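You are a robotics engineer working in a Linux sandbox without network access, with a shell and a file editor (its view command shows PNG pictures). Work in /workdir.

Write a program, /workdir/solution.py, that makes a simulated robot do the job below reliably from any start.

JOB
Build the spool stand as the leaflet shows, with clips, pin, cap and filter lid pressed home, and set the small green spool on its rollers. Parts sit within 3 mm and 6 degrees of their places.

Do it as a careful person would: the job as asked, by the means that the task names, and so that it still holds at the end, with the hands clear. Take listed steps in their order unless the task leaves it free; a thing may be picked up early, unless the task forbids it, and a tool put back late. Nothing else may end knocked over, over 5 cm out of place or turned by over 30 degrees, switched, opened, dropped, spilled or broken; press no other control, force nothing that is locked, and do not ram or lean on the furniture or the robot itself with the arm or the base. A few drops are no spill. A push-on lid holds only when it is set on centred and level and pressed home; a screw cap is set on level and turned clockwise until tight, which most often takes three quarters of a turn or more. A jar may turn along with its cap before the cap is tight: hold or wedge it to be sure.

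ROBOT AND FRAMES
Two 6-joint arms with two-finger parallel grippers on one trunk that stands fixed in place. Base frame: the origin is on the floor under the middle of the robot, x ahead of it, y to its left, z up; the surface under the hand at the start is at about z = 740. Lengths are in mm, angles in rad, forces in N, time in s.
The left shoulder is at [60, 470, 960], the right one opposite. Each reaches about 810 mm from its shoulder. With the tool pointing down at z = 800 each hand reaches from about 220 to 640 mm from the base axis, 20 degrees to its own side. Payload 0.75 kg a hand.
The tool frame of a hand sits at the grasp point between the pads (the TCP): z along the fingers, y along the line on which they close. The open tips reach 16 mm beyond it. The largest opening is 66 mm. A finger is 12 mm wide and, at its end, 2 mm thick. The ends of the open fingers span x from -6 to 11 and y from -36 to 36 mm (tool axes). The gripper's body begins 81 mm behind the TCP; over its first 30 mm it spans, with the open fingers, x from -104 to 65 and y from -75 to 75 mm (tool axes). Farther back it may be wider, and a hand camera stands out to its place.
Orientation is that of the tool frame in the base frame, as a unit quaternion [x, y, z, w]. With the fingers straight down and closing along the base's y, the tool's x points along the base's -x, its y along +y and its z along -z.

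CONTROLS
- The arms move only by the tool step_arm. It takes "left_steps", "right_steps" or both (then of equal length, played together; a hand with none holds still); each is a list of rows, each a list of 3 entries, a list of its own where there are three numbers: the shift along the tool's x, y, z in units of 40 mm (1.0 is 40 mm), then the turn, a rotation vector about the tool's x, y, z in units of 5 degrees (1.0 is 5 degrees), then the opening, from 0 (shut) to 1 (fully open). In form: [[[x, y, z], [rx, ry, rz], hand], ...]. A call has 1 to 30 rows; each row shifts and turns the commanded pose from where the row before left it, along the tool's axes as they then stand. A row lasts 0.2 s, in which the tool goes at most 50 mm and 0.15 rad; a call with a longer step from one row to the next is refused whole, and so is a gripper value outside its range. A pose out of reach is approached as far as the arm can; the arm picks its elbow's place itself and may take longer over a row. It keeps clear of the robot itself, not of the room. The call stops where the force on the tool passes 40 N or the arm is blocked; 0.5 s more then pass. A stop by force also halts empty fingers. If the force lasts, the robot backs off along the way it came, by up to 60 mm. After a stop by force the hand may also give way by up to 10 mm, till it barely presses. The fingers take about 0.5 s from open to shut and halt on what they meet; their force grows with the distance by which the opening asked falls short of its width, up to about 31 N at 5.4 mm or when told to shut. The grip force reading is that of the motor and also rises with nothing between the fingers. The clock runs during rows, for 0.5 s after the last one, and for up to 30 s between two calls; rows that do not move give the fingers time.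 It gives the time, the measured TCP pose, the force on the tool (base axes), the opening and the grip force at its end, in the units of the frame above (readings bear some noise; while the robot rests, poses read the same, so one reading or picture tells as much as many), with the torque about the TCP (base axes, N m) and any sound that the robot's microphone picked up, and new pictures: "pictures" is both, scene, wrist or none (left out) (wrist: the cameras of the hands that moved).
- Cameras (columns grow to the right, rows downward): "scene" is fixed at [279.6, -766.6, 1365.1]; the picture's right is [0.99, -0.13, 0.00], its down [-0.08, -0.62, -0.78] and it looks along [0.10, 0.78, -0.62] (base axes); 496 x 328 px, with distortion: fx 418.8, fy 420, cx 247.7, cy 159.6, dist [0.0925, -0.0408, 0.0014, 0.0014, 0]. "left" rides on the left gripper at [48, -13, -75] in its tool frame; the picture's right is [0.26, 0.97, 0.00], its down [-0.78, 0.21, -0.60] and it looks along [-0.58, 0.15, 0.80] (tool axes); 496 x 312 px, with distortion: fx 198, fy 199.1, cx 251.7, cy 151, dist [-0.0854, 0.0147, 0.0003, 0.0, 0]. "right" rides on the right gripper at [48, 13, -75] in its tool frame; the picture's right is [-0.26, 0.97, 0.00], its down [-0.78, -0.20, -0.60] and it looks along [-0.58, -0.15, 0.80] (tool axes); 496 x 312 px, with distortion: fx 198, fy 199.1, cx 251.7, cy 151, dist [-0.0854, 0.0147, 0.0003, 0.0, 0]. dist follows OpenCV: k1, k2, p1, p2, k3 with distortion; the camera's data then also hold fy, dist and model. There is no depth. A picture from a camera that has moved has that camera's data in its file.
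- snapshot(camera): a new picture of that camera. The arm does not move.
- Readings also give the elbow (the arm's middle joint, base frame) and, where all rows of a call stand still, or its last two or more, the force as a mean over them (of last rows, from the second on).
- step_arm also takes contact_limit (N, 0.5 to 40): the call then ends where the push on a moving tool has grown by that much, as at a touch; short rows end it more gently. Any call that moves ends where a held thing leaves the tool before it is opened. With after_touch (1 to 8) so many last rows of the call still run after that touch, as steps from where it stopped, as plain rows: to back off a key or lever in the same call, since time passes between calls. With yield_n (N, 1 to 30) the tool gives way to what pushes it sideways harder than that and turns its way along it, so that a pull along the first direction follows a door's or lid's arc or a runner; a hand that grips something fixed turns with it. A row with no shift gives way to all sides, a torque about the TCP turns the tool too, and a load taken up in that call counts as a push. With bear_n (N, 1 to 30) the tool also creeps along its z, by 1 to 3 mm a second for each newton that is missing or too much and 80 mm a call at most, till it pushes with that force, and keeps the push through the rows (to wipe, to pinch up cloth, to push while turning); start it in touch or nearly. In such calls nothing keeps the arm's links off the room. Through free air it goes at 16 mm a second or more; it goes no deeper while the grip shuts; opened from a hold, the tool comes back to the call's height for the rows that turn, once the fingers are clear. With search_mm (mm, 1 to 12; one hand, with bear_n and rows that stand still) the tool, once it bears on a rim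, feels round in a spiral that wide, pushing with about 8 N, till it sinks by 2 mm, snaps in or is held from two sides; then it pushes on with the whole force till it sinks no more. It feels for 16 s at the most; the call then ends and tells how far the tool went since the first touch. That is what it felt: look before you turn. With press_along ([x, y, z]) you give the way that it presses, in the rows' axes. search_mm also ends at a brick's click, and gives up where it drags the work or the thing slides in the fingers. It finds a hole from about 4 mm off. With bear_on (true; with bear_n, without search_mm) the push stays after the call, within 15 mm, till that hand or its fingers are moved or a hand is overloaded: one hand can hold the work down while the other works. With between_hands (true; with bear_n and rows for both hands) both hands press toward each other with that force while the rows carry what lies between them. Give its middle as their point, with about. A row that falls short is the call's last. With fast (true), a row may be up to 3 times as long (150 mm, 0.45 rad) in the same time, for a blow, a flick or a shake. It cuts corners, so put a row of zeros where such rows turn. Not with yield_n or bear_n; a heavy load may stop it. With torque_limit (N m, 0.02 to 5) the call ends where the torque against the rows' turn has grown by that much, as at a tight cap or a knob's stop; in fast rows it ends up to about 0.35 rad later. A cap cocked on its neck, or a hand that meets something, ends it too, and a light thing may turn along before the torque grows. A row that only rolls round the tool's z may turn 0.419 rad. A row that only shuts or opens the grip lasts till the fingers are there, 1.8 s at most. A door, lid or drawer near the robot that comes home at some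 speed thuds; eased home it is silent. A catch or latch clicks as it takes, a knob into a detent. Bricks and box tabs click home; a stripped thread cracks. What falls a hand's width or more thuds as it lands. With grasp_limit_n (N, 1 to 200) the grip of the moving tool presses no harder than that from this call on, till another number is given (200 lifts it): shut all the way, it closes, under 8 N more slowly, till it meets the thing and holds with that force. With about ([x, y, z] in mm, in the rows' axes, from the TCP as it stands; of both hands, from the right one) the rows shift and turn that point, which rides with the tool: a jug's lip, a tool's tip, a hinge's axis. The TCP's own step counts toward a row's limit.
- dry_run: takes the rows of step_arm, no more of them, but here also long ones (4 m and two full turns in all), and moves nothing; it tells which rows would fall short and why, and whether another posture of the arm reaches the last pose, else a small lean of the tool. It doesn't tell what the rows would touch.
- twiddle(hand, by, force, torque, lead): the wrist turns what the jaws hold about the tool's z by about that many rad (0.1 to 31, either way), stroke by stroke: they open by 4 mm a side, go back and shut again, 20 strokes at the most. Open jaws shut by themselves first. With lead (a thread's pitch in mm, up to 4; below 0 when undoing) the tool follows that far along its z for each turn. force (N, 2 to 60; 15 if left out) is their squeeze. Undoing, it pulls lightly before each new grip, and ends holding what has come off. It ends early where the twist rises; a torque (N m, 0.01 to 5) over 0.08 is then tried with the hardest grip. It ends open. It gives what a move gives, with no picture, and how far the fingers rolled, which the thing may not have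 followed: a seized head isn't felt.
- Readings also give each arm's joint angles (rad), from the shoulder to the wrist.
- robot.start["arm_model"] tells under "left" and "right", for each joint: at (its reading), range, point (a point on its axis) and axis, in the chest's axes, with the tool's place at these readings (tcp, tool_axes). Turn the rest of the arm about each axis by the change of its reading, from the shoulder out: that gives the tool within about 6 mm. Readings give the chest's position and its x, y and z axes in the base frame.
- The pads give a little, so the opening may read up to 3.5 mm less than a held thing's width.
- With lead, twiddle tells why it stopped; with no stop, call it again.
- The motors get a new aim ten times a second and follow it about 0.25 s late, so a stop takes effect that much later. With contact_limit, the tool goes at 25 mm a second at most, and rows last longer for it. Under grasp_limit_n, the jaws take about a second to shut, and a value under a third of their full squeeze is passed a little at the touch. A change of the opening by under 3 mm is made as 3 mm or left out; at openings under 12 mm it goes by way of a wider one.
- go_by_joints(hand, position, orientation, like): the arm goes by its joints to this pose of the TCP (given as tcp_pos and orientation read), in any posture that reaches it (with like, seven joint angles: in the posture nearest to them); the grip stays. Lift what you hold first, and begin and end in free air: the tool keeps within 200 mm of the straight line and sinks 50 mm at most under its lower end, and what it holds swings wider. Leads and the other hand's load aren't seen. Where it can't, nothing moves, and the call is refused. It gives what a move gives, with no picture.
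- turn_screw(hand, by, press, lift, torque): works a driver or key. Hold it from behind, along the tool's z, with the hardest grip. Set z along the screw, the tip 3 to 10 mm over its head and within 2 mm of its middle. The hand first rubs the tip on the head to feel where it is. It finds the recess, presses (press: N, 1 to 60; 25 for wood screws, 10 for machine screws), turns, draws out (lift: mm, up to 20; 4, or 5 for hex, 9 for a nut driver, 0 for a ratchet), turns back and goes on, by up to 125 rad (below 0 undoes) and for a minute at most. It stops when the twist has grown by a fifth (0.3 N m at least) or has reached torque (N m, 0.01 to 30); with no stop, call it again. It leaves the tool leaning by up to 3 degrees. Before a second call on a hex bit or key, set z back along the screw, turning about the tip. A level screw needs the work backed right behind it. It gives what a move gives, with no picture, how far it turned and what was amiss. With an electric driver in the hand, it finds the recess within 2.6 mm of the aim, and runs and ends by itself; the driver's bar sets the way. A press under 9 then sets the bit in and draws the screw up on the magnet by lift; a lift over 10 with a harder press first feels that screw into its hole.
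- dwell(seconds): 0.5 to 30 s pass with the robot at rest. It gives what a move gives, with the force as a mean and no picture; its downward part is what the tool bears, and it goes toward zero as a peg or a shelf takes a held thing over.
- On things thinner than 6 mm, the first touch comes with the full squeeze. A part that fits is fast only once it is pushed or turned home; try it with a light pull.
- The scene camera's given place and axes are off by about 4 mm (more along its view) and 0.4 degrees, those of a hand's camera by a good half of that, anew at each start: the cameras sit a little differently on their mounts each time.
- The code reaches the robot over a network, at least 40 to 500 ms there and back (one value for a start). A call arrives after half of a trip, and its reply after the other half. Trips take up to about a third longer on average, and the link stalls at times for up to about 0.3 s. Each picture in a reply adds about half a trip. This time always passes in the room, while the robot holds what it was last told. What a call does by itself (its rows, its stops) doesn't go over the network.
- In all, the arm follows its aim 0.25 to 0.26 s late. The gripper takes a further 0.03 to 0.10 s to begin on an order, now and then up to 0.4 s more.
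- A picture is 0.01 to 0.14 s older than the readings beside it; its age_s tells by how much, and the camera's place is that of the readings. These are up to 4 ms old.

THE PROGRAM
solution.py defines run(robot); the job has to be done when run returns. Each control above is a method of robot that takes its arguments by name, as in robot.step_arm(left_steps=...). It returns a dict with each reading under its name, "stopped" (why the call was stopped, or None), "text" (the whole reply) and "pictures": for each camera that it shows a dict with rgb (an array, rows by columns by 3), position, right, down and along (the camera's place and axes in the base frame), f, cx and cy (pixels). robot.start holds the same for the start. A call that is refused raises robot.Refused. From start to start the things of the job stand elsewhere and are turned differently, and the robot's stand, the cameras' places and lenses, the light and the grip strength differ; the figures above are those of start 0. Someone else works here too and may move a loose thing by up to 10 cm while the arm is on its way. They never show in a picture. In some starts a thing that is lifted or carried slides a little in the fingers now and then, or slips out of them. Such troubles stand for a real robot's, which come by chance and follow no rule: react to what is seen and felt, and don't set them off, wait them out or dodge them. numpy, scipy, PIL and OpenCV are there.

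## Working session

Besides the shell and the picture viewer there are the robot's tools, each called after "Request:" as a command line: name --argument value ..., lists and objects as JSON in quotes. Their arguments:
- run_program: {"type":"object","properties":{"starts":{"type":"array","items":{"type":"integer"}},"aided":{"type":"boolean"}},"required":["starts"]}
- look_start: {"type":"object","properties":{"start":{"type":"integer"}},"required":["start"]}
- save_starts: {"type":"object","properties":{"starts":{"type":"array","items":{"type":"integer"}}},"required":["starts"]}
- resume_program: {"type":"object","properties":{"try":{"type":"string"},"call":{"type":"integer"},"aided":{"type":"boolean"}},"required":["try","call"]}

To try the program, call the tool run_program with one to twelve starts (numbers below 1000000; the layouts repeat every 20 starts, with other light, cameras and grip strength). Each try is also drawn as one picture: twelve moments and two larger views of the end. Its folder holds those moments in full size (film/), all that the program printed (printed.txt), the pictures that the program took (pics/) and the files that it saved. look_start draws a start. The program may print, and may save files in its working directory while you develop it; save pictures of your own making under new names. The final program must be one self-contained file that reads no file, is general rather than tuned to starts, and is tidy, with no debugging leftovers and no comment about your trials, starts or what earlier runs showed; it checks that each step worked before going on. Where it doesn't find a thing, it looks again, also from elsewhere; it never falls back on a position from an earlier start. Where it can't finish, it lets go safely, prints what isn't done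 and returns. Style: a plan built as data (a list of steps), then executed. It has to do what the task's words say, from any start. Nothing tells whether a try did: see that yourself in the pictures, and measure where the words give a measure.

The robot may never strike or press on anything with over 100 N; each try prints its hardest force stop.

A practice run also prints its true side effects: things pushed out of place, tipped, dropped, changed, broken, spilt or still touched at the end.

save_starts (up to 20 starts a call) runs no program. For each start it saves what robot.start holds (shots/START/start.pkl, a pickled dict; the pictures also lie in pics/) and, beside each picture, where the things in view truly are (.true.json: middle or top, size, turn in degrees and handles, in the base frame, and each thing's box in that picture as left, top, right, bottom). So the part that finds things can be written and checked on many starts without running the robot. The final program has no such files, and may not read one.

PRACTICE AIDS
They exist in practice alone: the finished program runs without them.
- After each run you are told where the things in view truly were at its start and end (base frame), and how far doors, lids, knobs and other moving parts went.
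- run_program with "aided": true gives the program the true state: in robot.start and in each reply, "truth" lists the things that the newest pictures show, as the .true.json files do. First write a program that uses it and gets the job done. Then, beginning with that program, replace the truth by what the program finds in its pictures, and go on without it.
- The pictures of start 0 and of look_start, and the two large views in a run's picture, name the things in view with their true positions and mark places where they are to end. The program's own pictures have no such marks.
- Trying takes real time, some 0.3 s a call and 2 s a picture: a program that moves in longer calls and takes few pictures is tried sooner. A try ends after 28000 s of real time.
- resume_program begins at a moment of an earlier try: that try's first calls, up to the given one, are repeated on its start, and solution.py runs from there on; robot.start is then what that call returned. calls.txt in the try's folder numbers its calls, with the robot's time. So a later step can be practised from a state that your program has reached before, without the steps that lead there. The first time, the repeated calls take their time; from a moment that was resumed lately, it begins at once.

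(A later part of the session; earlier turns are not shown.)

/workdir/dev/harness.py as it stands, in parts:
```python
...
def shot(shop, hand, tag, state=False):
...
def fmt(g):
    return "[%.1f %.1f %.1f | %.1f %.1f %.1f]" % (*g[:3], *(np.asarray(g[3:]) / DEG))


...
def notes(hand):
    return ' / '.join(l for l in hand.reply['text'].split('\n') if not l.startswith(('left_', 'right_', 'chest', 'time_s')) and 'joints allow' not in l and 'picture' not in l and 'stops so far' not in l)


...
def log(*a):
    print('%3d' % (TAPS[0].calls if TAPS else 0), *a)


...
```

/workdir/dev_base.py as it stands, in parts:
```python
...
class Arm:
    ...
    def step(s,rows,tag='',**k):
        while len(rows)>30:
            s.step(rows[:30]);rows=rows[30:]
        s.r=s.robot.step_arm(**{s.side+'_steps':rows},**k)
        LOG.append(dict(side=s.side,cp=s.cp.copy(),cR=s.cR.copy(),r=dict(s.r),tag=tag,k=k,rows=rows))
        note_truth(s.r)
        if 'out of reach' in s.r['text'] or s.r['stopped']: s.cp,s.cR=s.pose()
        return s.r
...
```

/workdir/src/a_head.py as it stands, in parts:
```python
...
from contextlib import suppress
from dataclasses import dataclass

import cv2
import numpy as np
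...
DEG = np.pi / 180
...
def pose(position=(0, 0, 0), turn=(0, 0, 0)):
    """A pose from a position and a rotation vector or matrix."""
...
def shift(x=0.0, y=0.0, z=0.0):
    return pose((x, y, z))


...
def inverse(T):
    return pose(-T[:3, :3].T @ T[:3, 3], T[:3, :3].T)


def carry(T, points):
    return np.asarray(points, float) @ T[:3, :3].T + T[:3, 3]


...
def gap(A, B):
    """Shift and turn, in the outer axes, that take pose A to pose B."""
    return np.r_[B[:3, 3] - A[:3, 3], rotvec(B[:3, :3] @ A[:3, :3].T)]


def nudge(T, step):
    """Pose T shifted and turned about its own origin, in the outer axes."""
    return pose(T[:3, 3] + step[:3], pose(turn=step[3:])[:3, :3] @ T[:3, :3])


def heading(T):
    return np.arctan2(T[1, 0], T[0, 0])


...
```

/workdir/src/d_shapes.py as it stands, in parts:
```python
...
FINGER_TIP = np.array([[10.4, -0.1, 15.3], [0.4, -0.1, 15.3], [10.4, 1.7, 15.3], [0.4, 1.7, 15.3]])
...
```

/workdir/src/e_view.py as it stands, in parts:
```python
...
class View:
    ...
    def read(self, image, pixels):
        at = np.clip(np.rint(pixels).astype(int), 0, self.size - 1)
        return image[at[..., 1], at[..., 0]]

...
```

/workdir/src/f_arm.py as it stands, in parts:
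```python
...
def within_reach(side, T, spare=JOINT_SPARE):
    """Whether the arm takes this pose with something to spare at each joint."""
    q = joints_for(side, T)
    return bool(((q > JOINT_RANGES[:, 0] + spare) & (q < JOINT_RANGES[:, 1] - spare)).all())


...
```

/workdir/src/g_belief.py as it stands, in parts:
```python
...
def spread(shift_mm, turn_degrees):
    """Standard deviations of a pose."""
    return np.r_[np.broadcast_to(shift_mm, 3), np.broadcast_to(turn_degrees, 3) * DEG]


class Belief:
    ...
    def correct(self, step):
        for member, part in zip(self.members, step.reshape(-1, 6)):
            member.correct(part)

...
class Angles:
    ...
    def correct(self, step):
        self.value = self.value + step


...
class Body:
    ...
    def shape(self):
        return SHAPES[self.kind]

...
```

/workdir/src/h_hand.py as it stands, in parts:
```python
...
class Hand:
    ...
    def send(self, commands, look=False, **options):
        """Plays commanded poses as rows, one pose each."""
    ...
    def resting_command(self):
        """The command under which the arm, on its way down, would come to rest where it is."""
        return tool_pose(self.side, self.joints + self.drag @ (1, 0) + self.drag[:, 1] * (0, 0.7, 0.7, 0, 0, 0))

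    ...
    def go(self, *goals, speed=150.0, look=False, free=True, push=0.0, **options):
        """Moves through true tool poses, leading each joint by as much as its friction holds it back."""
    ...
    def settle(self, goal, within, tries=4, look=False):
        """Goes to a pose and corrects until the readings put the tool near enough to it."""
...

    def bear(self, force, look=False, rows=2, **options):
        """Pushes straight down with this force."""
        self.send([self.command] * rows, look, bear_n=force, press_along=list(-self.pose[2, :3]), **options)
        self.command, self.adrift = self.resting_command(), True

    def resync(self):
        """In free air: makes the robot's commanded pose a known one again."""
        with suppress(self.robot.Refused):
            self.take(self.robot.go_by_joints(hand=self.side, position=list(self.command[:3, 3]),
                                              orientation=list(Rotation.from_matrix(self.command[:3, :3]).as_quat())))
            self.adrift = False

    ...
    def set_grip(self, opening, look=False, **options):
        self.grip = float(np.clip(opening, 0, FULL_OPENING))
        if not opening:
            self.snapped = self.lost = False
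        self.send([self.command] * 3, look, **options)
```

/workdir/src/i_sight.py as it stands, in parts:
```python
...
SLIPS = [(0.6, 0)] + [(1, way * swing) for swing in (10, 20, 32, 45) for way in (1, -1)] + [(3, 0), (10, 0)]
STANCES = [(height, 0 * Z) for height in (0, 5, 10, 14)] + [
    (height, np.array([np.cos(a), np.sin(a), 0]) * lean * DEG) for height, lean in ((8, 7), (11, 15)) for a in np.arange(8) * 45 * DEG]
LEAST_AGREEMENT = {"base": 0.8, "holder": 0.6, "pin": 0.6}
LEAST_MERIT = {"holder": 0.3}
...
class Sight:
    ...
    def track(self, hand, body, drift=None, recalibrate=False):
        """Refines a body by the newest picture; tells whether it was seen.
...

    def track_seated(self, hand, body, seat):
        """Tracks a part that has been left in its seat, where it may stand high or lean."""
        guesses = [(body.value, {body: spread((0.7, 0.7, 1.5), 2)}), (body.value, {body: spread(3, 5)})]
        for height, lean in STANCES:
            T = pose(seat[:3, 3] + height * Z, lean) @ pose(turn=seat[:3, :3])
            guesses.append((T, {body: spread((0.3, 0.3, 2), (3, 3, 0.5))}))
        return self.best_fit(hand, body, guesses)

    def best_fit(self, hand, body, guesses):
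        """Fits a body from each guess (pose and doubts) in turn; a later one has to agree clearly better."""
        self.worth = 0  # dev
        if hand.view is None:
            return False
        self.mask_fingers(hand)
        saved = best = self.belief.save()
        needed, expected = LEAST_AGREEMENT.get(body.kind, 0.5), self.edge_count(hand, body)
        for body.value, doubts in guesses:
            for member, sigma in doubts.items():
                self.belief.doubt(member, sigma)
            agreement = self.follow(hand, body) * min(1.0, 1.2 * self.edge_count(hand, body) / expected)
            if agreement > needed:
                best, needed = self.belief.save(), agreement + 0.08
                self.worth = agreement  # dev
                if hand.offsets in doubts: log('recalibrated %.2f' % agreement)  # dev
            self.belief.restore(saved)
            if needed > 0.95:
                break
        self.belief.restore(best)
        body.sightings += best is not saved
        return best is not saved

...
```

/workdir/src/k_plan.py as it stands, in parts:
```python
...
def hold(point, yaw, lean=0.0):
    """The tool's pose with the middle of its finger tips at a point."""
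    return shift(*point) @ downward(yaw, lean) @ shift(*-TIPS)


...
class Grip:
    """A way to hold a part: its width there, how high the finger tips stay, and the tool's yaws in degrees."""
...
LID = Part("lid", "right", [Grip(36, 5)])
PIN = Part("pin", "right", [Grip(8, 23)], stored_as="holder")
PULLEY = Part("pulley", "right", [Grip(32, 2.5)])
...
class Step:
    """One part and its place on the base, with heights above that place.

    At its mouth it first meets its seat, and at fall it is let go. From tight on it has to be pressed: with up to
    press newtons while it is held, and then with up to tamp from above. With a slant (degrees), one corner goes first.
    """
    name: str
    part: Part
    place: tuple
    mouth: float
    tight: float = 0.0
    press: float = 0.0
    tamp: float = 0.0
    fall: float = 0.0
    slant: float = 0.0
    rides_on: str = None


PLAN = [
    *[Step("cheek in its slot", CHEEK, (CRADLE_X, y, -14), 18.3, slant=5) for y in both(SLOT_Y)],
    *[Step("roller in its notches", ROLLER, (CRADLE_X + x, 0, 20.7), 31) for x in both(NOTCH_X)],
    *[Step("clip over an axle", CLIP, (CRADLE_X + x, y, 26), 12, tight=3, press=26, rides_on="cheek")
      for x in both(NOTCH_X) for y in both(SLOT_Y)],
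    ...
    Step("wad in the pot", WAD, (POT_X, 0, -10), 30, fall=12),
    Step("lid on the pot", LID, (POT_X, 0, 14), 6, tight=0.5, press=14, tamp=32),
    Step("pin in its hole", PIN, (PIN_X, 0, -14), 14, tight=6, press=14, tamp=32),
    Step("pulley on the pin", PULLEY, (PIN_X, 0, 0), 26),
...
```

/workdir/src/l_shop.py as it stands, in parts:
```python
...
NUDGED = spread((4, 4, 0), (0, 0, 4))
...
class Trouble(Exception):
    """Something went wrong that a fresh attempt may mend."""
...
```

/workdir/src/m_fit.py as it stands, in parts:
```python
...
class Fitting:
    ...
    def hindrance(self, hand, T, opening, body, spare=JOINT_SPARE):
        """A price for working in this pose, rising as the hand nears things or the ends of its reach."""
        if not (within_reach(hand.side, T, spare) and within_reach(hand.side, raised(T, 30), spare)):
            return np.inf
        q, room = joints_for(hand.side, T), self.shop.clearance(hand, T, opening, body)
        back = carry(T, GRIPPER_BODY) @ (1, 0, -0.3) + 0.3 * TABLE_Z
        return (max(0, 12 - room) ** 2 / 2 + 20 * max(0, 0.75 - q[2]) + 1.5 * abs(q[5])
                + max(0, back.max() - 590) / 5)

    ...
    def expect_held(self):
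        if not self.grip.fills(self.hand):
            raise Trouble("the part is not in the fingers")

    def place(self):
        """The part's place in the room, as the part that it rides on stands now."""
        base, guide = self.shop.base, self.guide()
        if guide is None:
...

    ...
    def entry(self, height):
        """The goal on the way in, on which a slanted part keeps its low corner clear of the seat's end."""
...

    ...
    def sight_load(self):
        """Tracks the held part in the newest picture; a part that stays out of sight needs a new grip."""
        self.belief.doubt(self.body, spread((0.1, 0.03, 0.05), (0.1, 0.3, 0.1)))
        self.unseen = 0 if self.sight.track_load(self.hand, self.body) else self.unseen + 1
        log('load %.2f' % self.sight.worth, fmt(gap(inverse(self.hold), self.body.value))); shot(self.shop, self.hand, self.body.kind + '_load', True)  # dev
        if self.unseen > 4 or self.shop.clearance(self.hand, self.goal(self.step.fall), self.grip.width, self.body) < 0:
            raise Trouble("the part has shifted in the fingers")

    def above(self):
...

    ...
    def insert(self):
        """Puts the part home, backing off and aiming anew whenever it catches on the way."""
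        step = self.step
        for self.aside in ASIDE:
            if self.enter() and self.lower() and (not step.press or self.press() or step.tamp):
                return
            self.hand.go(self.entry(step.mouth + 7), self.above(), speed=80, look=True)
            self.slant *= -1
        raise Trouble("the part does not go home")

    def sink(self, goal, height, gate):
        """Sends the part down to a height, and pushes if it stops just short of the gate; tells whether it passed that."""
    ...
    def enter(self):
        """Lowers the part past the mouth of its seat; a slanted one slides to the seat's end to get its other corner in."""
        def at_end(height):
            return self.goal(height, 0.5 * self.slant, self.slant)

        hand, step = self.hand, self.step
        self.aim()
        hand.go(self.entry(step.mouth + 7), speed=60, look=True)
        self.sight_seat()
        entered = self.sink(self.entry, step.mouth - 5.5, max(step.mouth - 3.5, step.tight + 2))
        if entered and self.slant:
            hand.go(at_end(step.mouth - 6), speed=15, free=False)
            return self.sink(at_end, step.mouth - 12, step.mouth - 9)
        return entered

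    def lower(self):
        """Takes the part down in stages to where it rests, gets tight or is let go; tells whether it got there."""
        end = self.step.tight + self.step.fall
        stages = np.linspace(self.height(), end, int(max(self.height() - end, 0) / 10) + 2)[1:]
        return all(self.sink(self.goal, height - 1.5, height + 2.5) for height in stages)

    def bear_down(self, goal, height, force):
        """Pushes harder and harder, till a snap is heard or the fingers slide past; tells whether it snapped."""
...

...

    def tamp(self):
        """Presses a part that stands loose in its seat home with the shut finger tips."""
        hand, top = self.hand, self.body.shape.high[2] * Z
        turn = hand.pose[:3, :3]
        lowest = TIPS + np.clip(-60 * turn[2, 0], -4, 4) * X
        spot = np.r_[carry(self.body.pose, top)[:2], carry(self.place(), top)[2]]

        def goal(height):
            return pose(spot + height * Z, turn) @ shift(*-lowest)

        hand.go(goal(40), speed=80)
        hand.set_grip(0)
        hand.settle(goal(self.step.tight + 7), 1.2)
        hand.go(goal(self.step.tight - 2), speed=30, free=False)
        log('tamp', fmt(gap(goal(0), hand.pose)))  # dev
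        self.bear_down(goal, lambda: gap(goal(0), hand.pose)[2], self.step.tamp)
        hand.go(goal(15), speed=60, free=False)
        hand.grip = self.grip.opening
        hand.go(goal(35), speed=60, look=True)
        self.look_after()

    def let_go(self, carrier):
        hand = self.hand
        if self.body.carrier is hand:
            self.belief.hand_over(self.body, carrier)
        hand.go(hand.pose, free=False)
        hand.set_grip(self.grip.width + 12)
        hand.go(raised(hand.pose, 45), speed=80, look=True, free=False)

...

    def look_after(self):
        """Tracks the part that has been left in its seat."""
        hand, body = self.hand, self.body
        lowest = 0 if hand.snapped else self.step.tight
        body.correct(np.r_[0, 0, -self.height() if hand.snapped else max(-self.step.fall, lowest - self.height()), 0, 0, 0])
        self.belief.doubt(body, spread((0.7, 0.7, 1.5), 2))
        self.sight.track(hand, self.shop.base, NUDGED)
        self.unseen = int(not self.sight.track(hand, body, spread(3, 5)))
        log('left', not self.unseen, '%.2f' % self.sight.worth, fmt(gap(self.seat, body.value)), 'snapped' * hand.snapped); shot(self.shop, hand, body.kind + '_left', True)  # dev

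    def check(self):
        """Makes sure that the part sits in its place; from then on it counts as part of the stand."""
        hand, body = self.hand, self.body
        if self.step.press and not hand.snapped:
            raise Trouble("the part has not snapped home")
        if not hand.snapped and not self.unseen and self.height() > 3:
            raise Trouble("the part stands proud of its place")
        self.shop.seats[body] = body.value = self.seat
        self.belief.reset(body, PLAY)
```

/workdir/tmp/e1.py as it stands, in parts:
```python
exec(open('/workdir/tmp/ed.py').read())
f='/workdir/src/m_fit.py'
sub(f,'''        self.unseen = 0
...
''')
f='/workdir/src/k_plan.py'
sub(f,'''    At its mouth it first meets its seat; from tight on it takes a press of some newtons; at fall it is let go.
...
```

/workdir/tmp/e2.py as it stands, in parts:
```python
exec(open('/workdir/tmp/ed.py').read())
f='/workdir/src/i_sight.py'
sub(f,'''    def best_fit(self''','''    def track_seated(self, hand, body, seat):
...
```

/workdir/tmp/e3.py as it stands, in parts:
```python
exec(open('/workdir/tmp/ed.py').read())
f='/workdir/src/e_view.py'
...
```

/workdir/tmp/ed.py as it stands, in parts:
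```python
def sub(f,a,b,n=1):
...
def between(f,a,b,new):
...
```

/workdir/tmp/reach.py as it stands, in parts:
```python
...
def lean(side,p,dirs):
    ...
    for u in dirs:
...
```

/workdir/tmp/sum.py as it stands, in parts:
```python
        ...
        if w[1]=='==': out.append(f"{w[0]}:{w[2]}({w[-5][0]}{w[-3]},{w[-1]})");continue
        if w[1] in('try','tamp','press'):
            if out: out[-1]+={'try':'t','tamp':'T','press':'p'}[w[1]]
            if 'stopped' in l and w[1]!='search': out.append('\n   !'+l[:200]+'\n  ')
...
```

View /workdir/tmp/m.png

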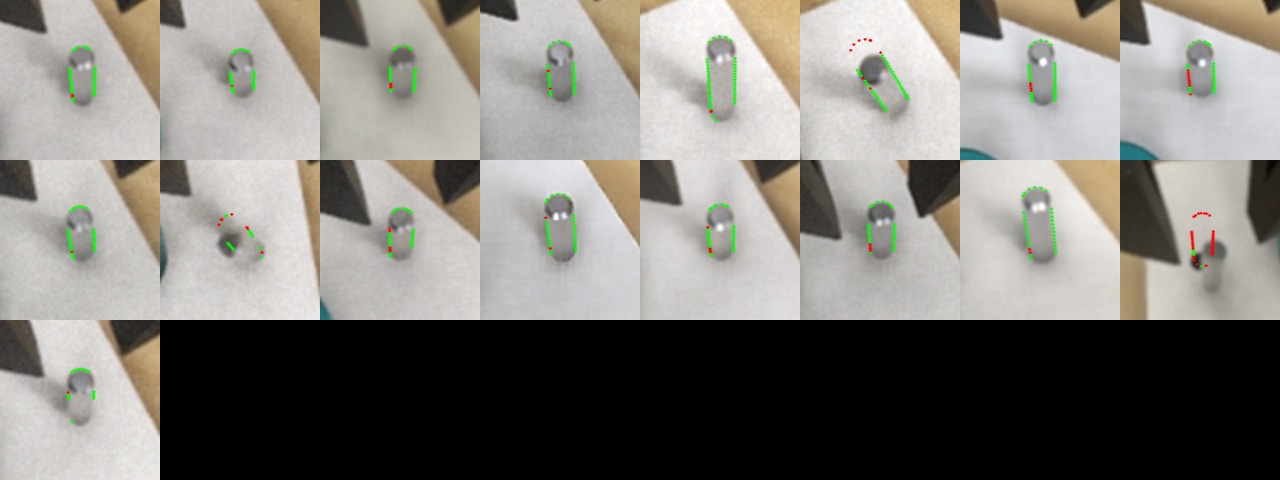

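```bash
cd /workdir && cat > tmp/e4.py <<'E'
exec(open('/workdir/tmp/ed.py').read())
f='/workdir/src/i_sight.py'
between(f,'    def track_seated','    def best_fit','''    def track_seated(self, hand, body, seat, height):
        """Tracks a part that has been left at about this height over its seat, where it may also stand higher or lean."""
        def standing(height, lean=0 * Z):
            return nudge(seat, np.r_[height * Z, lean]), {body: spread((0.4, 0.4, 2), (2.5, 2.5, 1.5))}

        upright = [standing(height), standing(height + 5), (body.value, {body: spread(3, 5)})]
        return self.best_fit(hand, body, upright) or self.best_fit(hand, body, [standing(10, lean) for lean in LEANS])

''')
between(f,'STANCES =','LEAST_AGREEMENT =','''LEANS = [np.array([np.cos(a), np.sin(a), 0]) * lean * DEG for lean in (10, 20) for a in np.arange(10) * 36 * DEG]
''')
f='/workdir/src/m_fit.py'
sub(f,'''20 * max(0, 0.75 - q[2])''','''25 * max(0, 0.9 - q[2])''')
sub(f,'''self.goal(self.step.fall), self.grip.width''','''self.goal(self.step.end), self.grip.width''')
sub(f,'''        end = self.step.tight + self.step.fall
        stages = np.linspace(self.height(), end, int(max(self.height() - end, 0) / 10) + 2)[1:]
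''','''        stages = np.linspace(self.height(), self.step.end, int(max(self.height() - self.step.end, 0) / 10) + 2)[1:]
''')
sub(f,'''            self.hand.go(self.entry(step.mouth + 7), self.above(), speed=80, look=True)
            self.slant *= -1
        raise Trouble("the part does not go home")
''','''            self.back_off()
            self.slant *= -1
        raise Trouble("the part does not go home")

    def back_off(self):
        hand = self.hand
        hand.go(self.entry(self.step.mouth + 7), self.above(), speed=80, look=not hand.adrift, free=not hand.adrift)
        if hand.adrift:
            hand.resync()
            hand.go(self.above(), look=True)
''')
sub(f,'''        entered = self.sink(self.entry, step.mouth - 5.5, max(step.mouth - 3.5, step.tight + 2))
        if entered and self.slant:
''','''        gate = max(step.mouth - 3.5, step.tight + 2)
        if step.seek:
            return self.seek(gate)
        entered = self.sink(self.entry, step.mouth - 5.5, gate)
        if entered and self.slant:
''')
sub(f,'''    def lower(self):''','''    def seek(self, gate):
        """Sets the part on the mouth of its seat and, unless it drops in at once, feels round for the way in."""
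        self.hand.go(self.goal(self.step.mouth - 4), speed=30, free=False)
        log('try', '%.1f' % gate, fmt(gap(self.place(), self.body.pose)), self.hand.force, notes(self.hand))  # dev
        if self.height() > gate:
            self.hand.feel_round(self.step.seek)
            log('search', '%.1f' % gate, fmt(gap(self.place(), self.body.pose)), self.hand.force, notes(self.hand))  # dev
        self.expect_held()
        return self.hand.snapped or self.height() < gate

    def lower(self):''')
between(f,'    def tamp(self)','    def let_go','''    def tamp(self):
        """Presses a part that stands loose in its seat home with the shut finger tips, as upright as they can."""
        def goal(height, lean):
            tips = hold(spot + height * Z, heading(hand.pose) + np.pi, lean)
            return tips @ shift(np.clip(-35 * lean, -3, 3))

        hand, top = self.hand, self.body.shape.high[2] * Z
        spot = np.r_[carry(self.body.pose, top)[:2], carry(self.place(), top)[2]]
        leans = [lean * DEG for lean in range(0, 46, 3) if within_reach(hand.side, goal(0, lean * DEG))]
        if not leans or self.unseen or self.body.pose[2, 2] < np.cos(7 * DEG):
            raise Trouble("the part does not stand upright in its seat")
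        over = partial(goal, lean=leans[0])
        hand.go(over(35), speed=80, free=not hand.adrift)
        hand.set_grip(0)
        hand.resync()
        hand.settle(over(self.step.tight + 7), 1.2)
        hand.go(over(self.step.tight - 2), speed=30, free=False)
        log('tamp', fmt(gap(over(0), hand.pose)))  # dev
        self.bear_down(over, lambda: gap(over(0), hand.pose)[2], self.step.tamp)
        hand.go(over(15), speed=60, free=False)
        hand.grip = self.grip.opening
        hand.go(over(35), speed=60, look=True)
        self.look_after()

''')
between(f,'    def look_after','    def check','''    def look_after(self):
        """Tracks the part that has been left in its seat."""
        hand, body = self.hand, self.body
        self.sight.track(hand, self.shop.base, NUDGED)
        height = 0 if hand.snapped else self.step.tight
        body.correct(np.r_[0, 0, height - self.height(), 0, 0, 0])
        self.unseen = int(not self.sight.track_seated(hand, body, inverse(self.shop.base.pose) @ self.place(), height))
        log('left', not self.unseen, '%.2f' % self.sight.worth, fmt(gap(self.seat, body.value)), 'snapped' * hand.snapped); shot(self.shop, hand, body.kind + '_left', True)  # dev

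''')
f='/workdir/src/h_hand.py'
between(f,'    def bear(self','    def resync','''    def feel_round(self, width):
        """Bears lightly straight down and spirals till what the hand holds sinks in."""
        self.send([self.command] * 2, bear_n=3, search_mm=width, press_along=list(-self.pose[2, :3]))
        self.command, self.adrift = self.resting_command(), True

''')
sub(f,'''        """In free air: makes the robot's commanded pose a known one again."""
        with suppress''','''        """In free air: makes the robot's commanded pose a known one again."""
        if not self.adrift:
            return
        with suppress''')
f='/workdir/src/a_head.py'
sub(f,'''from dataclasses import dataclass
''','''from dataclasses import dataclass
from functools import partial
''')
f='/workdir/src/k_plan.py'
sub(f,'''    slant: float = 0.0
    rides_on: str = None
''','''    slant: float = 0.0
    seek: float = 0.0
    rides_on: str = None

    @property
    def end(self):
        return self.tight + self.fall
''')
sub(f,'one corner goes first.','one corner goes first;\n    with seek, the hand feels round that far for a narrow mouth.')
sub(f,'tight=0.5, press=14, tamp=32)','tight=0.5, press=14, tamp=32, seek=3)')
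sub(f,'tight=6, press=14, tamp=32)','tight=6.5, press=14, tamp=32, seek=3)')
sub(f,'Grip(8, 23)','Grip(8, 17)')
E
python3 tmp/e4.py && ./build.sh && sed -i "s/if w\[1\] in('try','tamp','press'):/if w[1] in('try','tamp','press','search'):/; s/'tamp':'T'/'tamp':'T','search':'s'/" tmp/sum.py && python3 - <<'E'
exec(open('/workdir/dev_vis.py').read())
T=hold((0,0,0),0.3,20*DEG);print(heading(T),carry(T,FINGER_TIP))
E
```

```text
2073 solution.py
-2.8415926535897933 [[-4.46 -1.48 -1.71]
 [ 4.52  1.29  1.71]
 [-4.99  0.24 -1.71]
 [ 3.99  3.01  1.71]]
```

Request:
run_program --starts '[36,37,38,39,40,41,43,44,46,47]' --aided true

```text
start 36: the program ran to its end; ended at 567 s after 281 calls; force stops 0; side effects: none; picture: runs/032_start36/film.png
truly, at the start (base frame, mm): spool stand base middle [484.0, 33.0, 750.0], turned 47.0 degrees; side cheek middle [364.0, 355.0, 770.0], turned -74.0 degrees; spool roller middle [409.0, 275.0, 758.0], turned -74.0 degrees; side cheek middle [422.0, 372.0, 770.0], turned -74.0 degrees; spool roller middle [424.0, 223.0, 758.0], turned -74.0 degrees; filter pot middle [455.0, -168.0, 761.0], turned -88.0 degrees; filter wad middle [458.0, -238.0, 759.0], turned -88.0 degrees; guide pulley middle [533.0, -235.0, 751.0], turned -88.0 degrees; small green spool middle [518.0, 345.0, 814.0], turned -74.0 degrees; axle clip middle [380.0, -167.0, 756.0], turned -88.0 degrees; axle clip middle [382.0, -222.0, 756.0], turned -88.0 degrees; axle clip middle [384.0, -277.0, 756.0], turned -88.0 degrees; axle clip middle [387.0, -331.0, 756.0], turned -88.0 degrees; filter lid middle [461.0, -313.0, 752.0], turned -88.0 degrees; pulley pin middle [530.0, -165.0, 764.0], turned -88.0 degrees; pin cap middle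 [536.0, -310.0, 751.0], turned -88.0 degrees
truly, at the end (base frame, mm): spool stand base middle [434.0, -18.0, 750.0], turned -12.0 degrees; side cheek middle [381.0, -41.0, 772.0], turned 168.0 degrees; spool roller middle [425.0, -17.0, 780.0], turned 168.0 degrees; filter pot middle [485.0, -29.0, 763.0], turned -82.0 degrees; guide pulley middle [533.0, -40.0, 767.0], turned -84.0 degrees; small green spool middle [388.0, -6.0, 851.0], turned -12.0 degrees; axle clip middle [344.0, -33.0, 798.0], turned 169.0 degrees; axle clip middle [418.0, -50.0, 798.0], turned 166.0 degrees; filter lid middle [485.0, -29.0, 782.0], turned -55.0 degrees; pin cap middle [533.0, -40.0, 783.0], turned -58.0 degrees; spool stand parts tray middle [461.0, 325.0, 746.0], turned -74.0 degrees; spool stand fittings tray middle [461.0, -250.0, 748.0], turned -87.0 degrees

start 37: the program ran to its end; ended at 786 s after 303 calls; force stops 1, the hardest at 40 N; side effects: none; picture: runs/032_start37/film.png
truly, at the start (base frame, mm): spool stand base middle [396.0, 18.0, 750.0], turned -140.0 degrees; side cheek middle [321.0, 359.0, 770.0], turned -80.0 degrees; spool roller middle [356.0, 274.0, 758.0], turned -80.0 degrees; side cheek middle [381.0, 369.0, 770.0], turned -80.0 degrees; spool roller middle [366.0, 220.0, 758.0], turned -80.0 degrees; filter pot middle [425.0, -254.0, 761.0], turned -102.0 degrees; filter wad middle [409.0, -322.0, 759.0], turned -102.0 degrees; guide pulley middle [483.0, -338.0, 751.0], turned -102.0 degrees; small green spool middle [473.0, 331.0, 814.0], turned -80.0 degrees; axle clip middle [352.0, -233.0, 756.0], turned -102.0 degrees; axle clip middle [341.0, -286.0, 756.0], turned -102.0 degrees; axle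 clip middle [329.0, -340.0, 756.0], turned -102.0 degrees; axle clip middle [317.0, -394.0, 756.0], turned -102.0 degrees; filter lid middle [393.0, -395.0, 752.0], turned -102.0 degrees; pin cap middle [466.0, -412.0, 751.0], turned -102.0 degrees; spool stand fittings tray middle [412.0, -333.0, 748.0], turned -102.0 degrees
truly, at the end (base frame, mm): spool stand base middle [330.0, -42.0, 750.0], turned -98.0 degrees; side cheek middle [302.0, 9.0, 772.0], turned -98.0 degrees; spool roller middle [332.0, -34.0, 780.0], turned 82.0 degrees; side cheek middle [370.0, 0.0, 772.0], turned -98.0 degrees; filter pot middle [322.0, -93.0, 763.0], turned -73.0 degrees; guide pulley middle [317.0, -141.0, 767.0], turned -97.0 degrees; small green spool middle [334.0, 5.0, 851.0], turned -98.0 degrees; axle clip middle [307.0, 47.0, 798.0], turned -98.0 degrees; axle clip middle [297.0, -28.0, 798.0], turned -99.0 degrees; filter lid middle [322.0, -93.0, 782.0], turned -42.0 degrees; pin cap middle [317.0, -142.0, 783.0], turned -61.0 degrees; spool stand fittings tray middle [408.0, -336.0, 748.0], turned -102.0 degrees; spool stand parts tray middle [415.0, 319.0, 746.0], turned -80.0 degrees

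start 38: the program ran to its end; ended at 711 s after 322 calls; force stops 0; side effects: none; picture: runs/032_start38/film.png
truly, at the start (base frame, mm): spool stand base middle [429.0, -9.0, 750.0], turned -52.0 degrees; side cheek middle [363.0, 339.0, 770.0], turned -85.0 degrees; spool roller middle [391.0, 252.0, 758.0], turned -85.0 degrees; side cheek middle [423.0, 345.0, 770.0], turned -85.0 degrees; spool roller middle [396.0, 198.0, 758.0], turned -85.0 degrees; filter pot middle [475.0, -221.0, 761.0], turned -88.0 degrees; filter wad middle [477.0, -291.0, 759.0], turned -88.0 degrees; guide pulley middle [552.0, -288.0, 751.0], turned -88.0 degrees; small green spool middle [512.0, 299.0, 814.0], turned -85.0 degrees; axle clip middle [399.0, -219.0, 756.0], turned -88.0 degrees; axle clip middle [401.0, -274.0, 756.0], turned -88.0 degrees; axle clip middle [403.0, -329.0, 756.0], turned -88.0 degrees; axle clip middle [405.0, -384.0, 756.0], turned -88.0 degrees; filter lid middle [480.0, -366.0, 752.0], turned -88.0 degrees; pulley pin middle [549.0, -218.0, 764.0], turned -88.0 degrees; pin cap middle [555.0, -363.0, 751.0], turned -88.0 degrees
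truly, at the end (base frame, mm): spool stand base middle [350.0, -51.0, 750.0], turned -88.0 degrees; side cheek middle [314.0, -5.0, 772.0], turned -88.0 degrees; spool roller middle [351.0, -42.0, 780.0], turned 92.0 degrees; side cheek middle [382.0, -3.0, 772.0], turned -88.0 degrees; filter pot middle [352.0, -103.0, 763.0], turned -76.0 degrees; guide pulley middle [353.0, -151.0, 767.0], turned -92.0 degrees; small green spool middle [347.0, -4.0, 851.0], turned -88.0 degrees; axle clip middle [313.0, 33.0, 798.0], turned -88.0 degrees; axle clip middle [316.0, -43.0, 798.0], turned -88.0 degrees; axle clip middle [384.0, -41.0, 798.0], turned -90.0 degrees; filter lid middle [352.0, -103.0, 782.0], turned -58.0 degrees; pin cap middle [353.0, -152.0, 783.0], turned -100.0 degrees; spool stand parts tray middle [453.0, 293.0, 746.0], turned -85.0 degrees; spool stand fittings tray middle [482.0, -302.0, 748.0], turned -87.0 degrees

start 39: the program ran to its end; ended at 697 s after 299 calls; force stops 0; side effects: none; picture: runs/032_start39/film.png
truly, at the start (base frame, mm): spool stand base middle [333.0, 90.0, 750.0], turned 81.0 degrees; side cheek middle [310.0, 447.0, 770.0], turned -90.0 degrees; spool roller middle [329.0, 358.0, 758.0], turned -90.0 degrees; side cheek middle [370.0, 447.0, 770.0], turned -90.0 degrees; spool roller middle [329.0, 303.0, 758.0], turned -90.0 degrees; filter pot middle [432.0, -132.0, 761.0], turned -92.0 degrees; filter wad middle [429.0, -202.0, 759.0], turned -92.0 degrees; guide pulley middle [504.0, -206.0, 751.0], turned -92.0 degrees; small green spool middle [455.0, 392.0, 814.0], turned -90.0 degrees; axle clip middle [357.0, -124.0, 756.0], turned -92.0 degrees; axle clip middle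 [355.0, -179.0, 756.0], turned -92.0 degrees; axle clip middle [352.0, -234.0, 756.0], turned -92.0 degrees; axle clip middle [350.0, -289.0, 756.0], turned -92.0 degrees; filter lid middle [426.0, -277.0, 752.0], turned -92.0 degrees; pulley pin middle [507.0, -136.0, 764.0], turned -92.0 degrees; pin cap middle [501.0, -281.0, 751.0], turned -92.0 degrees
truly, at the end (base frame, mm): spool stand base middle [377.0, 10.0, 750.0], turned -16.0 degrees; side cheek middle [322.0, -10.0, 772.0], turned -16.0 degrees; spool roller middle [368.0, 13.0, 780.0], turned -16.0 degrees; side cheek middle [341.0, 56.0, 772.0], turned 164.0 degrees; spool roller middle [295.0, 33.0, 780.0], turned 164.0 degrees; filter pot middle [428.0, -4.0, 763.0], turned -92.0 degrees; guide pulley middle [474.0, -17.0, 767.0], turned -92.0 degrees; small green spool middle [396.0, 342.0, 773.0], turned -34.0 degrees; axle clip middle [286.0, 0.0, 798.0], turned 164.0 degrees; axle clip middle [304.0, 66.0, 798.0], turned -16.0 degrees; axle clip middle [359.0, -20.0, 798.0], turned 164.0 degrees; axle clip middle [377.0, 46.0, 798.0], turned 165.0 degrees; filter lid middle [428.0, -4.0, 782.0], turned -79.0 degrees; pin cap middle [474.0, -17.0, 783.0], turned -65.0 degrees; spool stand parts tray middle [397.0, 395.0, 746.0], turned -90.0 degrees; spool stand fittings tray middle [431.0, -213.0, 748.0], turned -92.0 degrees

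start 40: the program ran to its end; ended at 343 s after 149 calls; force stops 0; side effects: none; picture: runs/032_start40/film.png
truly, at the start (base frame, mm): spool stand base middle [432.0, 56.0, 750.0], turned 91.0 degrees; side cheek middle [369.0, 394.0, 770.0], turned -84.0 degrees; spool roller middle [399.0, 308.0, 758.0], turned -84.0 degrees; side cheek middle [428.0, 401.0, 770.0], turned -84.0 degrees; spool roller middle [405.0, 253.0, 758.0], turned -84.0 degrees; filter pot middle [434.0, -185.0, 761.0], turned -75.0 degrees; filter wad middle [452.0, -252.0, 759.0], turned -75.0 degrees; guide pulley middle [525.0, -233.0, 751.0], turned -75.0 degrees; small green spool middle [519.0, 357.0, 814.0], turned -84.0 degrees; axle clip middle [360.0, -199.0, 756.0], turned -75.0 degrees; axle clip middle [374.0, -252.0, 756.0], turned -75.0 degrees; axle clip middle [388.0, -305.0, 756.0], turned -75.0 degrees; axle clip middle [402.0, -358.0, 756.0], turned -75.0 degrees; filter lid middle [471.0, -325.0, 752.0], turned -75.0 degrees; pulley pin middle [507.0, -166.0, 764.0], turned -75.0 degrees; pin cap middle [543.0, -306.0, 751.0], turned -75.0 degrees
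truly, at the end (base frame, mm): spool stand base middle [434.0, 6.0, 750.0], turned -28.0 degrees; side cheek middle [376.0, -1.0, 772.0], turned -28.0 degrees; spool roller middle [425.0, 11.0, 780.0], turned -28.0 degrees; side cheek middle [408.0, 59.0, 772.0], turned 152.0 degrees; spool roller middle [359.0, 47.0, 780.0], turned 151.0 degrees; filter pot middle [434.0, -185.0, 761.0], turned -75.0 degrees; filter wad middle [452.0, -253.0, 759.0], turned -75.0 degrees; guide pulley middle [524.0, -234.0, 751.0], turned -75.0 degrees; small green spool middle [519.0, 358.0, 814.0], turned -84.0 degrees; axle clip middle [342.0, 17.0, 798.0], turned 152.0 degrees; axle clip middle [375.0, 77.0, 798.0], turned -27.0 degrees; axle clip middle [409.0, -19.0, 798.0], turned 151.0 degrees; axle clip middle [402.0, -359.0, 756.0], turned -75.0 degrees; pulley pin middle [506.0, -166.0, 764.0], turned -75.0 degrees; pin cap middle [543.0, -307.0, 751.0], turned -75.0 degrees; spool stand parts tray middle [459.0, 350.0, 746.0], turned -84.0 degrees

start 41: the program ran to its end; ended at 559 s after 288 calls; force stops 0; side effects: none; picture: runs/032_start41/film.png
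truly, at the start (base frame, mm): spool stand base middle [476.0, 100.0, 750.0], turned -74.0 degrees; side cheek middle [331.0, 474.0, 770.0], turned -85.0 degrees; spool roller middle [359.0, 387.0, 758.0], turned -85.0 degrees; side cheek middle [391.0, 479.0, 770.0], turned -85.0 degrees; spool roller middle [364.0, 332.0, 758.0], turned -85.0 degrees; filter pot middle [389.0, -148.0, 761.0], turned -75.0 degrees; filter wad middle [407.0, -215.0, 759.0], turned -75.0 degrees; guide pulley middle [480.0, -195.0, 751.0], turned -75.0 degrees; small green spool middle [481.0, 434.0, 814.0], turned -85.0 degrees; axle clip middle [315.0, -163.0, 756.0], turned -75.0 degrees; axle clip middle [330.0, -216.0, 756.0], turned -75.0 degrees; axle clip middle [344.0, -269.0, 756.0], turned -75.0 degrees; axle clip middle [359.0, -322.0, 756.0], turned -75.0 degrees; filter lid middle [427.0, -287.0, 752.0], turned -75.0 degrees; pulley pin middle [461.0, -128.0, 764.0], turned -75.0 degrees; pin cap middle [500.0, -267.0, 751.0], turned -75.0 degrees
truly, at the end (base frame, mm): spool stand base middle [376.0, -1.0, 750.0], turned -10.0 degrees; side cheek middle [324.0, -27.0, 772.0], turned -10.0 degrees; spool roller middle [368.0, -1.0, 780.0], turned -10.0 degrees; filter pot middle [428.0, -10.0, 763.0], turned -68.0 degrees; guide pulley middle [475.0, -19.0, 767.0], turned 94.0 degrees; small green spool middle [330.0, 8.0, 851.0], turned -10.0 degrees; axle clip middle [287.0, -21.0, 798.0], turned 170.0 degrees; axle clip middle [362.0, -34.0, 798.0], turned 169.0 degrees; filter lid middle [428.0, -10.0, 782.0], turned -53.0 degrees; pin cap middle [475.0, -19.0, 783.0], turned -44.0 degrees; spool stand parts tray middle [421.0, 428.0, 746.0], turned -85.0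 degrees; spool stand fittings tray middle [416.0, -222.0, 748.0], turned -74.0 degrees

start 43: the program ran to its end; ended at 757 s after 338 calls; force stops 0; side effects: none; picture: runs/032_start43/film.png
truly, at the start (base frame, mm): spool stand base middle [486.0, 37.0, 750.0], turned 67.0 degrees; side cheek middle [345.0, 430.0, 770.0], turned -87.0 degrees; spool roller middle [369.0, 342.0, 758.0], turned -87.0 degrees; side cheek middle [405.0, 433.0, 770.0], turned -87.0 degrees; spool roller middle [372.0, 287.0, 758.0], turned -87.0 degrees; filter pot middle [432.0, -185.0, 761.0], turned -80.0 degrees; filter wad middle [444.0, -254.0, 759.0], turned -80.0 degrees; guide pulley middle [518.0, -242.0, 751.0], turned -80.0 degrees; small green spool middle [492.0, 383.0, 814.0], turned -87.0 degrees; axle clip middle [357.0, -193.0, 756.0], turned -80.0 degrees; axle clip middle [366.0, -247.0, 756.0], turned -80.0 degrees; axle clip middle [375.0, -301.0, 756.0], turned -80.0 degrees; axle clip middle [385.0, -356.0, 756.0], turned -80.0 degrees; filter lid middle [456.0, -328.0, 752.0], turned -80.0 degrees; pulley pin middle [506.0, -173.0, 764.0], turned -80.0 degrees; pin cap middle [530.0, -316.0, 751.0], turned -80.0 degrees
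truly, at the end (base frame, mm): spool stand base middle [397.0, -4.0, 750.0], turned -29.0 degrees; side cheek middle [339.0, -11.0, 772.0], turned -29.0 degrees; spool roller middle [389.0, 0.0, 780.0], turned -29.0 degrees; filter pot middle [442.0, -29.0, 763.0], turned -77.0 degrees; guide pulley middle [485.0, -53.0, 767.0], turned -89.0 degrees; small green spool middle [357.0, 18.0, 851.0], turned -32.0 degrees; axle clip middle [306.0, 7.0, 798.0], turned -28.0 degrees; axle clip middle [373.0, -30.0, 798.0], turned 152.0 degrees; filter lid middle [442.0, -29.0, 782.0], turned -22.0 degrees; pin cap middle [486.0, -52.0, 783.0], turned -48.0 degrees; spool stand parts tray middle [432.0, 380.0, 746.0], turned -88.0 degrees; spool stand fittings tray middle [450.0, -268.0, 748.0], turned -80.0 degrees

start 44: the program ran to its end; ended at 643 s after 317 calls; force stops 0; side effects: none; picture: runs/032_start44/film.png
truly, at the start (base frame, mm): spool stand base middle [482.0, -9.0, 750.0], turned 106.0 degrees; side cheek middle [381.0, 361.0, 770.0], turned -93.0 degrees; spool roller middle [396.0, 271.0, 758.0], turned -93.0 degrees; side cheek middle [441.0, 358.0, 770.0], turned -93.0 degrees; spool roller middle [393.0, 216.0, 758.0], turned -93.0 degrees; filter pot middle [456.0, -255.0, 761.0], turned -98.0 degrees; filter wad middle [446.0, -325.0, 759.0], turned -98.0 degrees; guide pulley middle [520.0, -335.0, 751.0], turned -98.0 degrees; small green spool middle [523.0, 299.0, 814.0], turned -93.0 degrees; axle clip middle [383.0, -239.0, 756.0], turned -98.0 degrees; axle clip middle [375.0, -294.0, 756.0], turned -98.0 degrees; axle clip middle [367.0, -348.0, 756.0], turned -98.0 degrees; axle clip middle [359.0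, -403.0, 756.0], turned -98.0 degrees; filter lid middle [435.0, -399.0, 752.0], turned -98.0 degrees; pulley pin middle [530.0, -266.0, 764.0], turned -98.0 degrees; pin cap middle [509.0, -410.0, 751.0], turned -98.0 degrees
truly, at the end (base frame, mm): spool stand base middle [373.0, -50.0, 750.0], turned -106.0 degrees; side cheek middle [353.0, 5.0, 772.0], turned -106.0 degrees; spool roller middle [377.0, -42.0, 780.0], turned -106.0 degrees; side cheek middle [419.0, -13.0, 772.0], turned -106.0 degrees; filter pot middle [360.0, -100.0, 763.0], turned -67.0 degrees; guide pulley middle [346.0, -148.0, 767.0], turned -54.0 degrees; small green spool middle [390.0, -5.0, 851.0], turned -106.0 degrees; axle clip middle [363.0, 42.0, 798.0], turned -106.0 degrees; axle clip middle [343.0, -32.0, 798.0], turned -106.0 degrees; axle clip middle [408.0, -50.0, 798.0], turned -106.0 degrees; filter lid middle [360.0, -100.0, 782.0], turned -55.0 degrees; pin cap middle [346.0, -147.0, 783.0], turned -48.0 degrees; spool stand fittings tray middle [447.0, -337.0, 748.0], turned -98.0 degrees; spool stand parts tray middle [463.0, 301.0, 746.0], turned -93.0 degrees

start 46: the program ran to its end; ended at 636 s after 321 calls; force stops 0; side effects: none; picture: runs/032_start46/film.png
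truly, at the start (base frame, mm): spool stand base middle [450.0, 57.0, 750.0], turned 21.0 degrees; side cheek middle [402.0, 399.0, 770.0], turned -88.0 degrees; spool roller middle [425.0, 311.0, 758.0], turned -88.0 degrees; side cheek middle [461.0, 401.0, 770.0], turned -88.0 degrees; spool roller middle [427.0, 256.0, 758.0], turned -88.0 degrees; filter pot middle [485.0, -136.0, 761.0], turned -96.0 degrees; filter wad middle [478.0, -206.0, 759.0], turned -96.0 degrees; guide pulley middle [553.0, -214.0, 751.0], turned -96.0 degrees; small green spool middle [548.0, 351.0, 814.0], turned -88.0 degrees; axle clip middle [411.0, -123.0, 756.0], turned -96.0 degrees; axle clip middle [406.0, -178.0, 756.0], turned -96.0 degrees; axle clip middle [400.0, -233.0, 756.0], turned -96.0 degrees; axle clip middle [394.0, -288.0, 756.0], turned -96.0 degrees; filter lid middle [470.0, -280.0, 752.0], turned -96.0 degrees; pulley pin middle [560.0, -144.0, 764.0], turned -96.0 degrees; pin cap middle [545.0, -288.0, 751.0], turned -96.0 degrees
truly, at the end (base frame, mm): spool stand base middle [434.0, 7.0, 750.0], turned -16.0 degrees; side cheek middle [379.0, -12.0, 772.0], turned -17.0 degrees; spool roller middle [425.0, 9.0, 780.0], turned 163.0 degrees; filter pot middle [483.0, -8.0, 763.0], turned -92.0 degrees; guide pulley middle [531.0, -22.0, 767.0], turned -46.0 degrees; small green spool middle [386.0, 19.0, 851.0], turned -13.0 degrees; axle clip middle [342.0, -2.0, 798.0], turned 162.0 degrees; axle clip middle [415.0, -23.0, 798.0], turned 163.0 degrees; filter lid middle [483.0, -8.0, 782.0], turned -81.0 degrees; pin cap middle [531.0, -22.0, 783.0], turned -67.0 degrees; spool stand parts tray middle [487.0, 347.0, 746.0], turned -88.0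 degrees; spool stand fittings tray middle [482.0, -209.0, 748.0], turned -94.0 degrees

start 47: the program ran to its end; ended at 543 s after 265 calls; force stops 0; side effects: none; picture: runs/032_start47/film.png
truly, at the start (base frame, mm): spool stand base middle [428.0, -7.0, 750.0], turned 112.0 degrees; side cheek middle [311.0, 330.0, 770.0], turned -78.0 degrees; spool roller middle [349.0, 247.0, 758.0], turned -78.0 degrees; side cheek middle [369.0, 342.0, 770.0], turned -78.0 degrees; spool roller middle [361.0, 193.0, 758.0], turned -78.0 degrees; filter pot middle [410.0, -217.0, 761.0], turned -83.0 degrees; filter wad middle [419.0, -287.0, 759.0], turned -83.0 degrees; guide pulley middle [494.0, -277.0, 751.0], turned -83.0 degrees; small green spool middle [464.0, 308.0, 814.0], turned -78.0 degrees; axle clip middle [335.0, -222.0, 756.0], turned -83.0 degrees; axle clip middle [342.0, -277.0, 756.0], turned -83.0 degrees; axle clip middle [350.0, -331.0, 756.0], turned -83.0 degrees; axle clip middle [357.0, -386.0, 756.0], turned -83.0 degrees; filter lid middle [429.0, -361.0, 752.0], turned -83.0 degrees; pulley pin middle [485.0, -208.0, 764.0], turned -83.0 degrees; pin cap middle [504.0, -351.0, 751.0], turned -83.0 degrees
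truly, at the end (base frame, mm): spool stand base middle [379.0, -21.0, 750.0], turned -14.0 degrees; side cheek middle [325.0, -42.0, 772.0], turned -14.0 degrees; spool roller middle [370.0, -19.0, 780.0], turned -14.0 degrees; side cheek middle [342.0, 24.0, 772.0], turned 166.0 degrees; spool roller middle [297.0, 0.0, 780.0], turned 166.0 degrees; filter pot middle [430.0, -34.0, 763.0], turned -68.0 degrees; filter wad middle [429.0, -34.0, 771.0], turned -61.0 degrees; guide pulley middle [493.0, -277.0, 751.0], turned -82.0 degrees; small green spool middle [464.0, 309.0, 814.0], turned -78.0 degrees; axle clip middle [288.0, -33.0, 798.0], turned 165.0 degrees; axle clip middle [305.0, 33.0, 798.0], turned 164.0 degrees; axle clip middle [362.0, -51.0, 798.0], turned 165.0 degrees; axle clip middle [378.0, 14.0, 798.0], turned -15.0 degrees; filter lid middle [430.0, -34.0, 782.0], turned -52.0 degrees; pulley pin middle [476.0, -45.0, 769.0], turned 77.0 degrees; pin cap middle [504.0, -351.0, 751.0], turned -82.0 degrees
```

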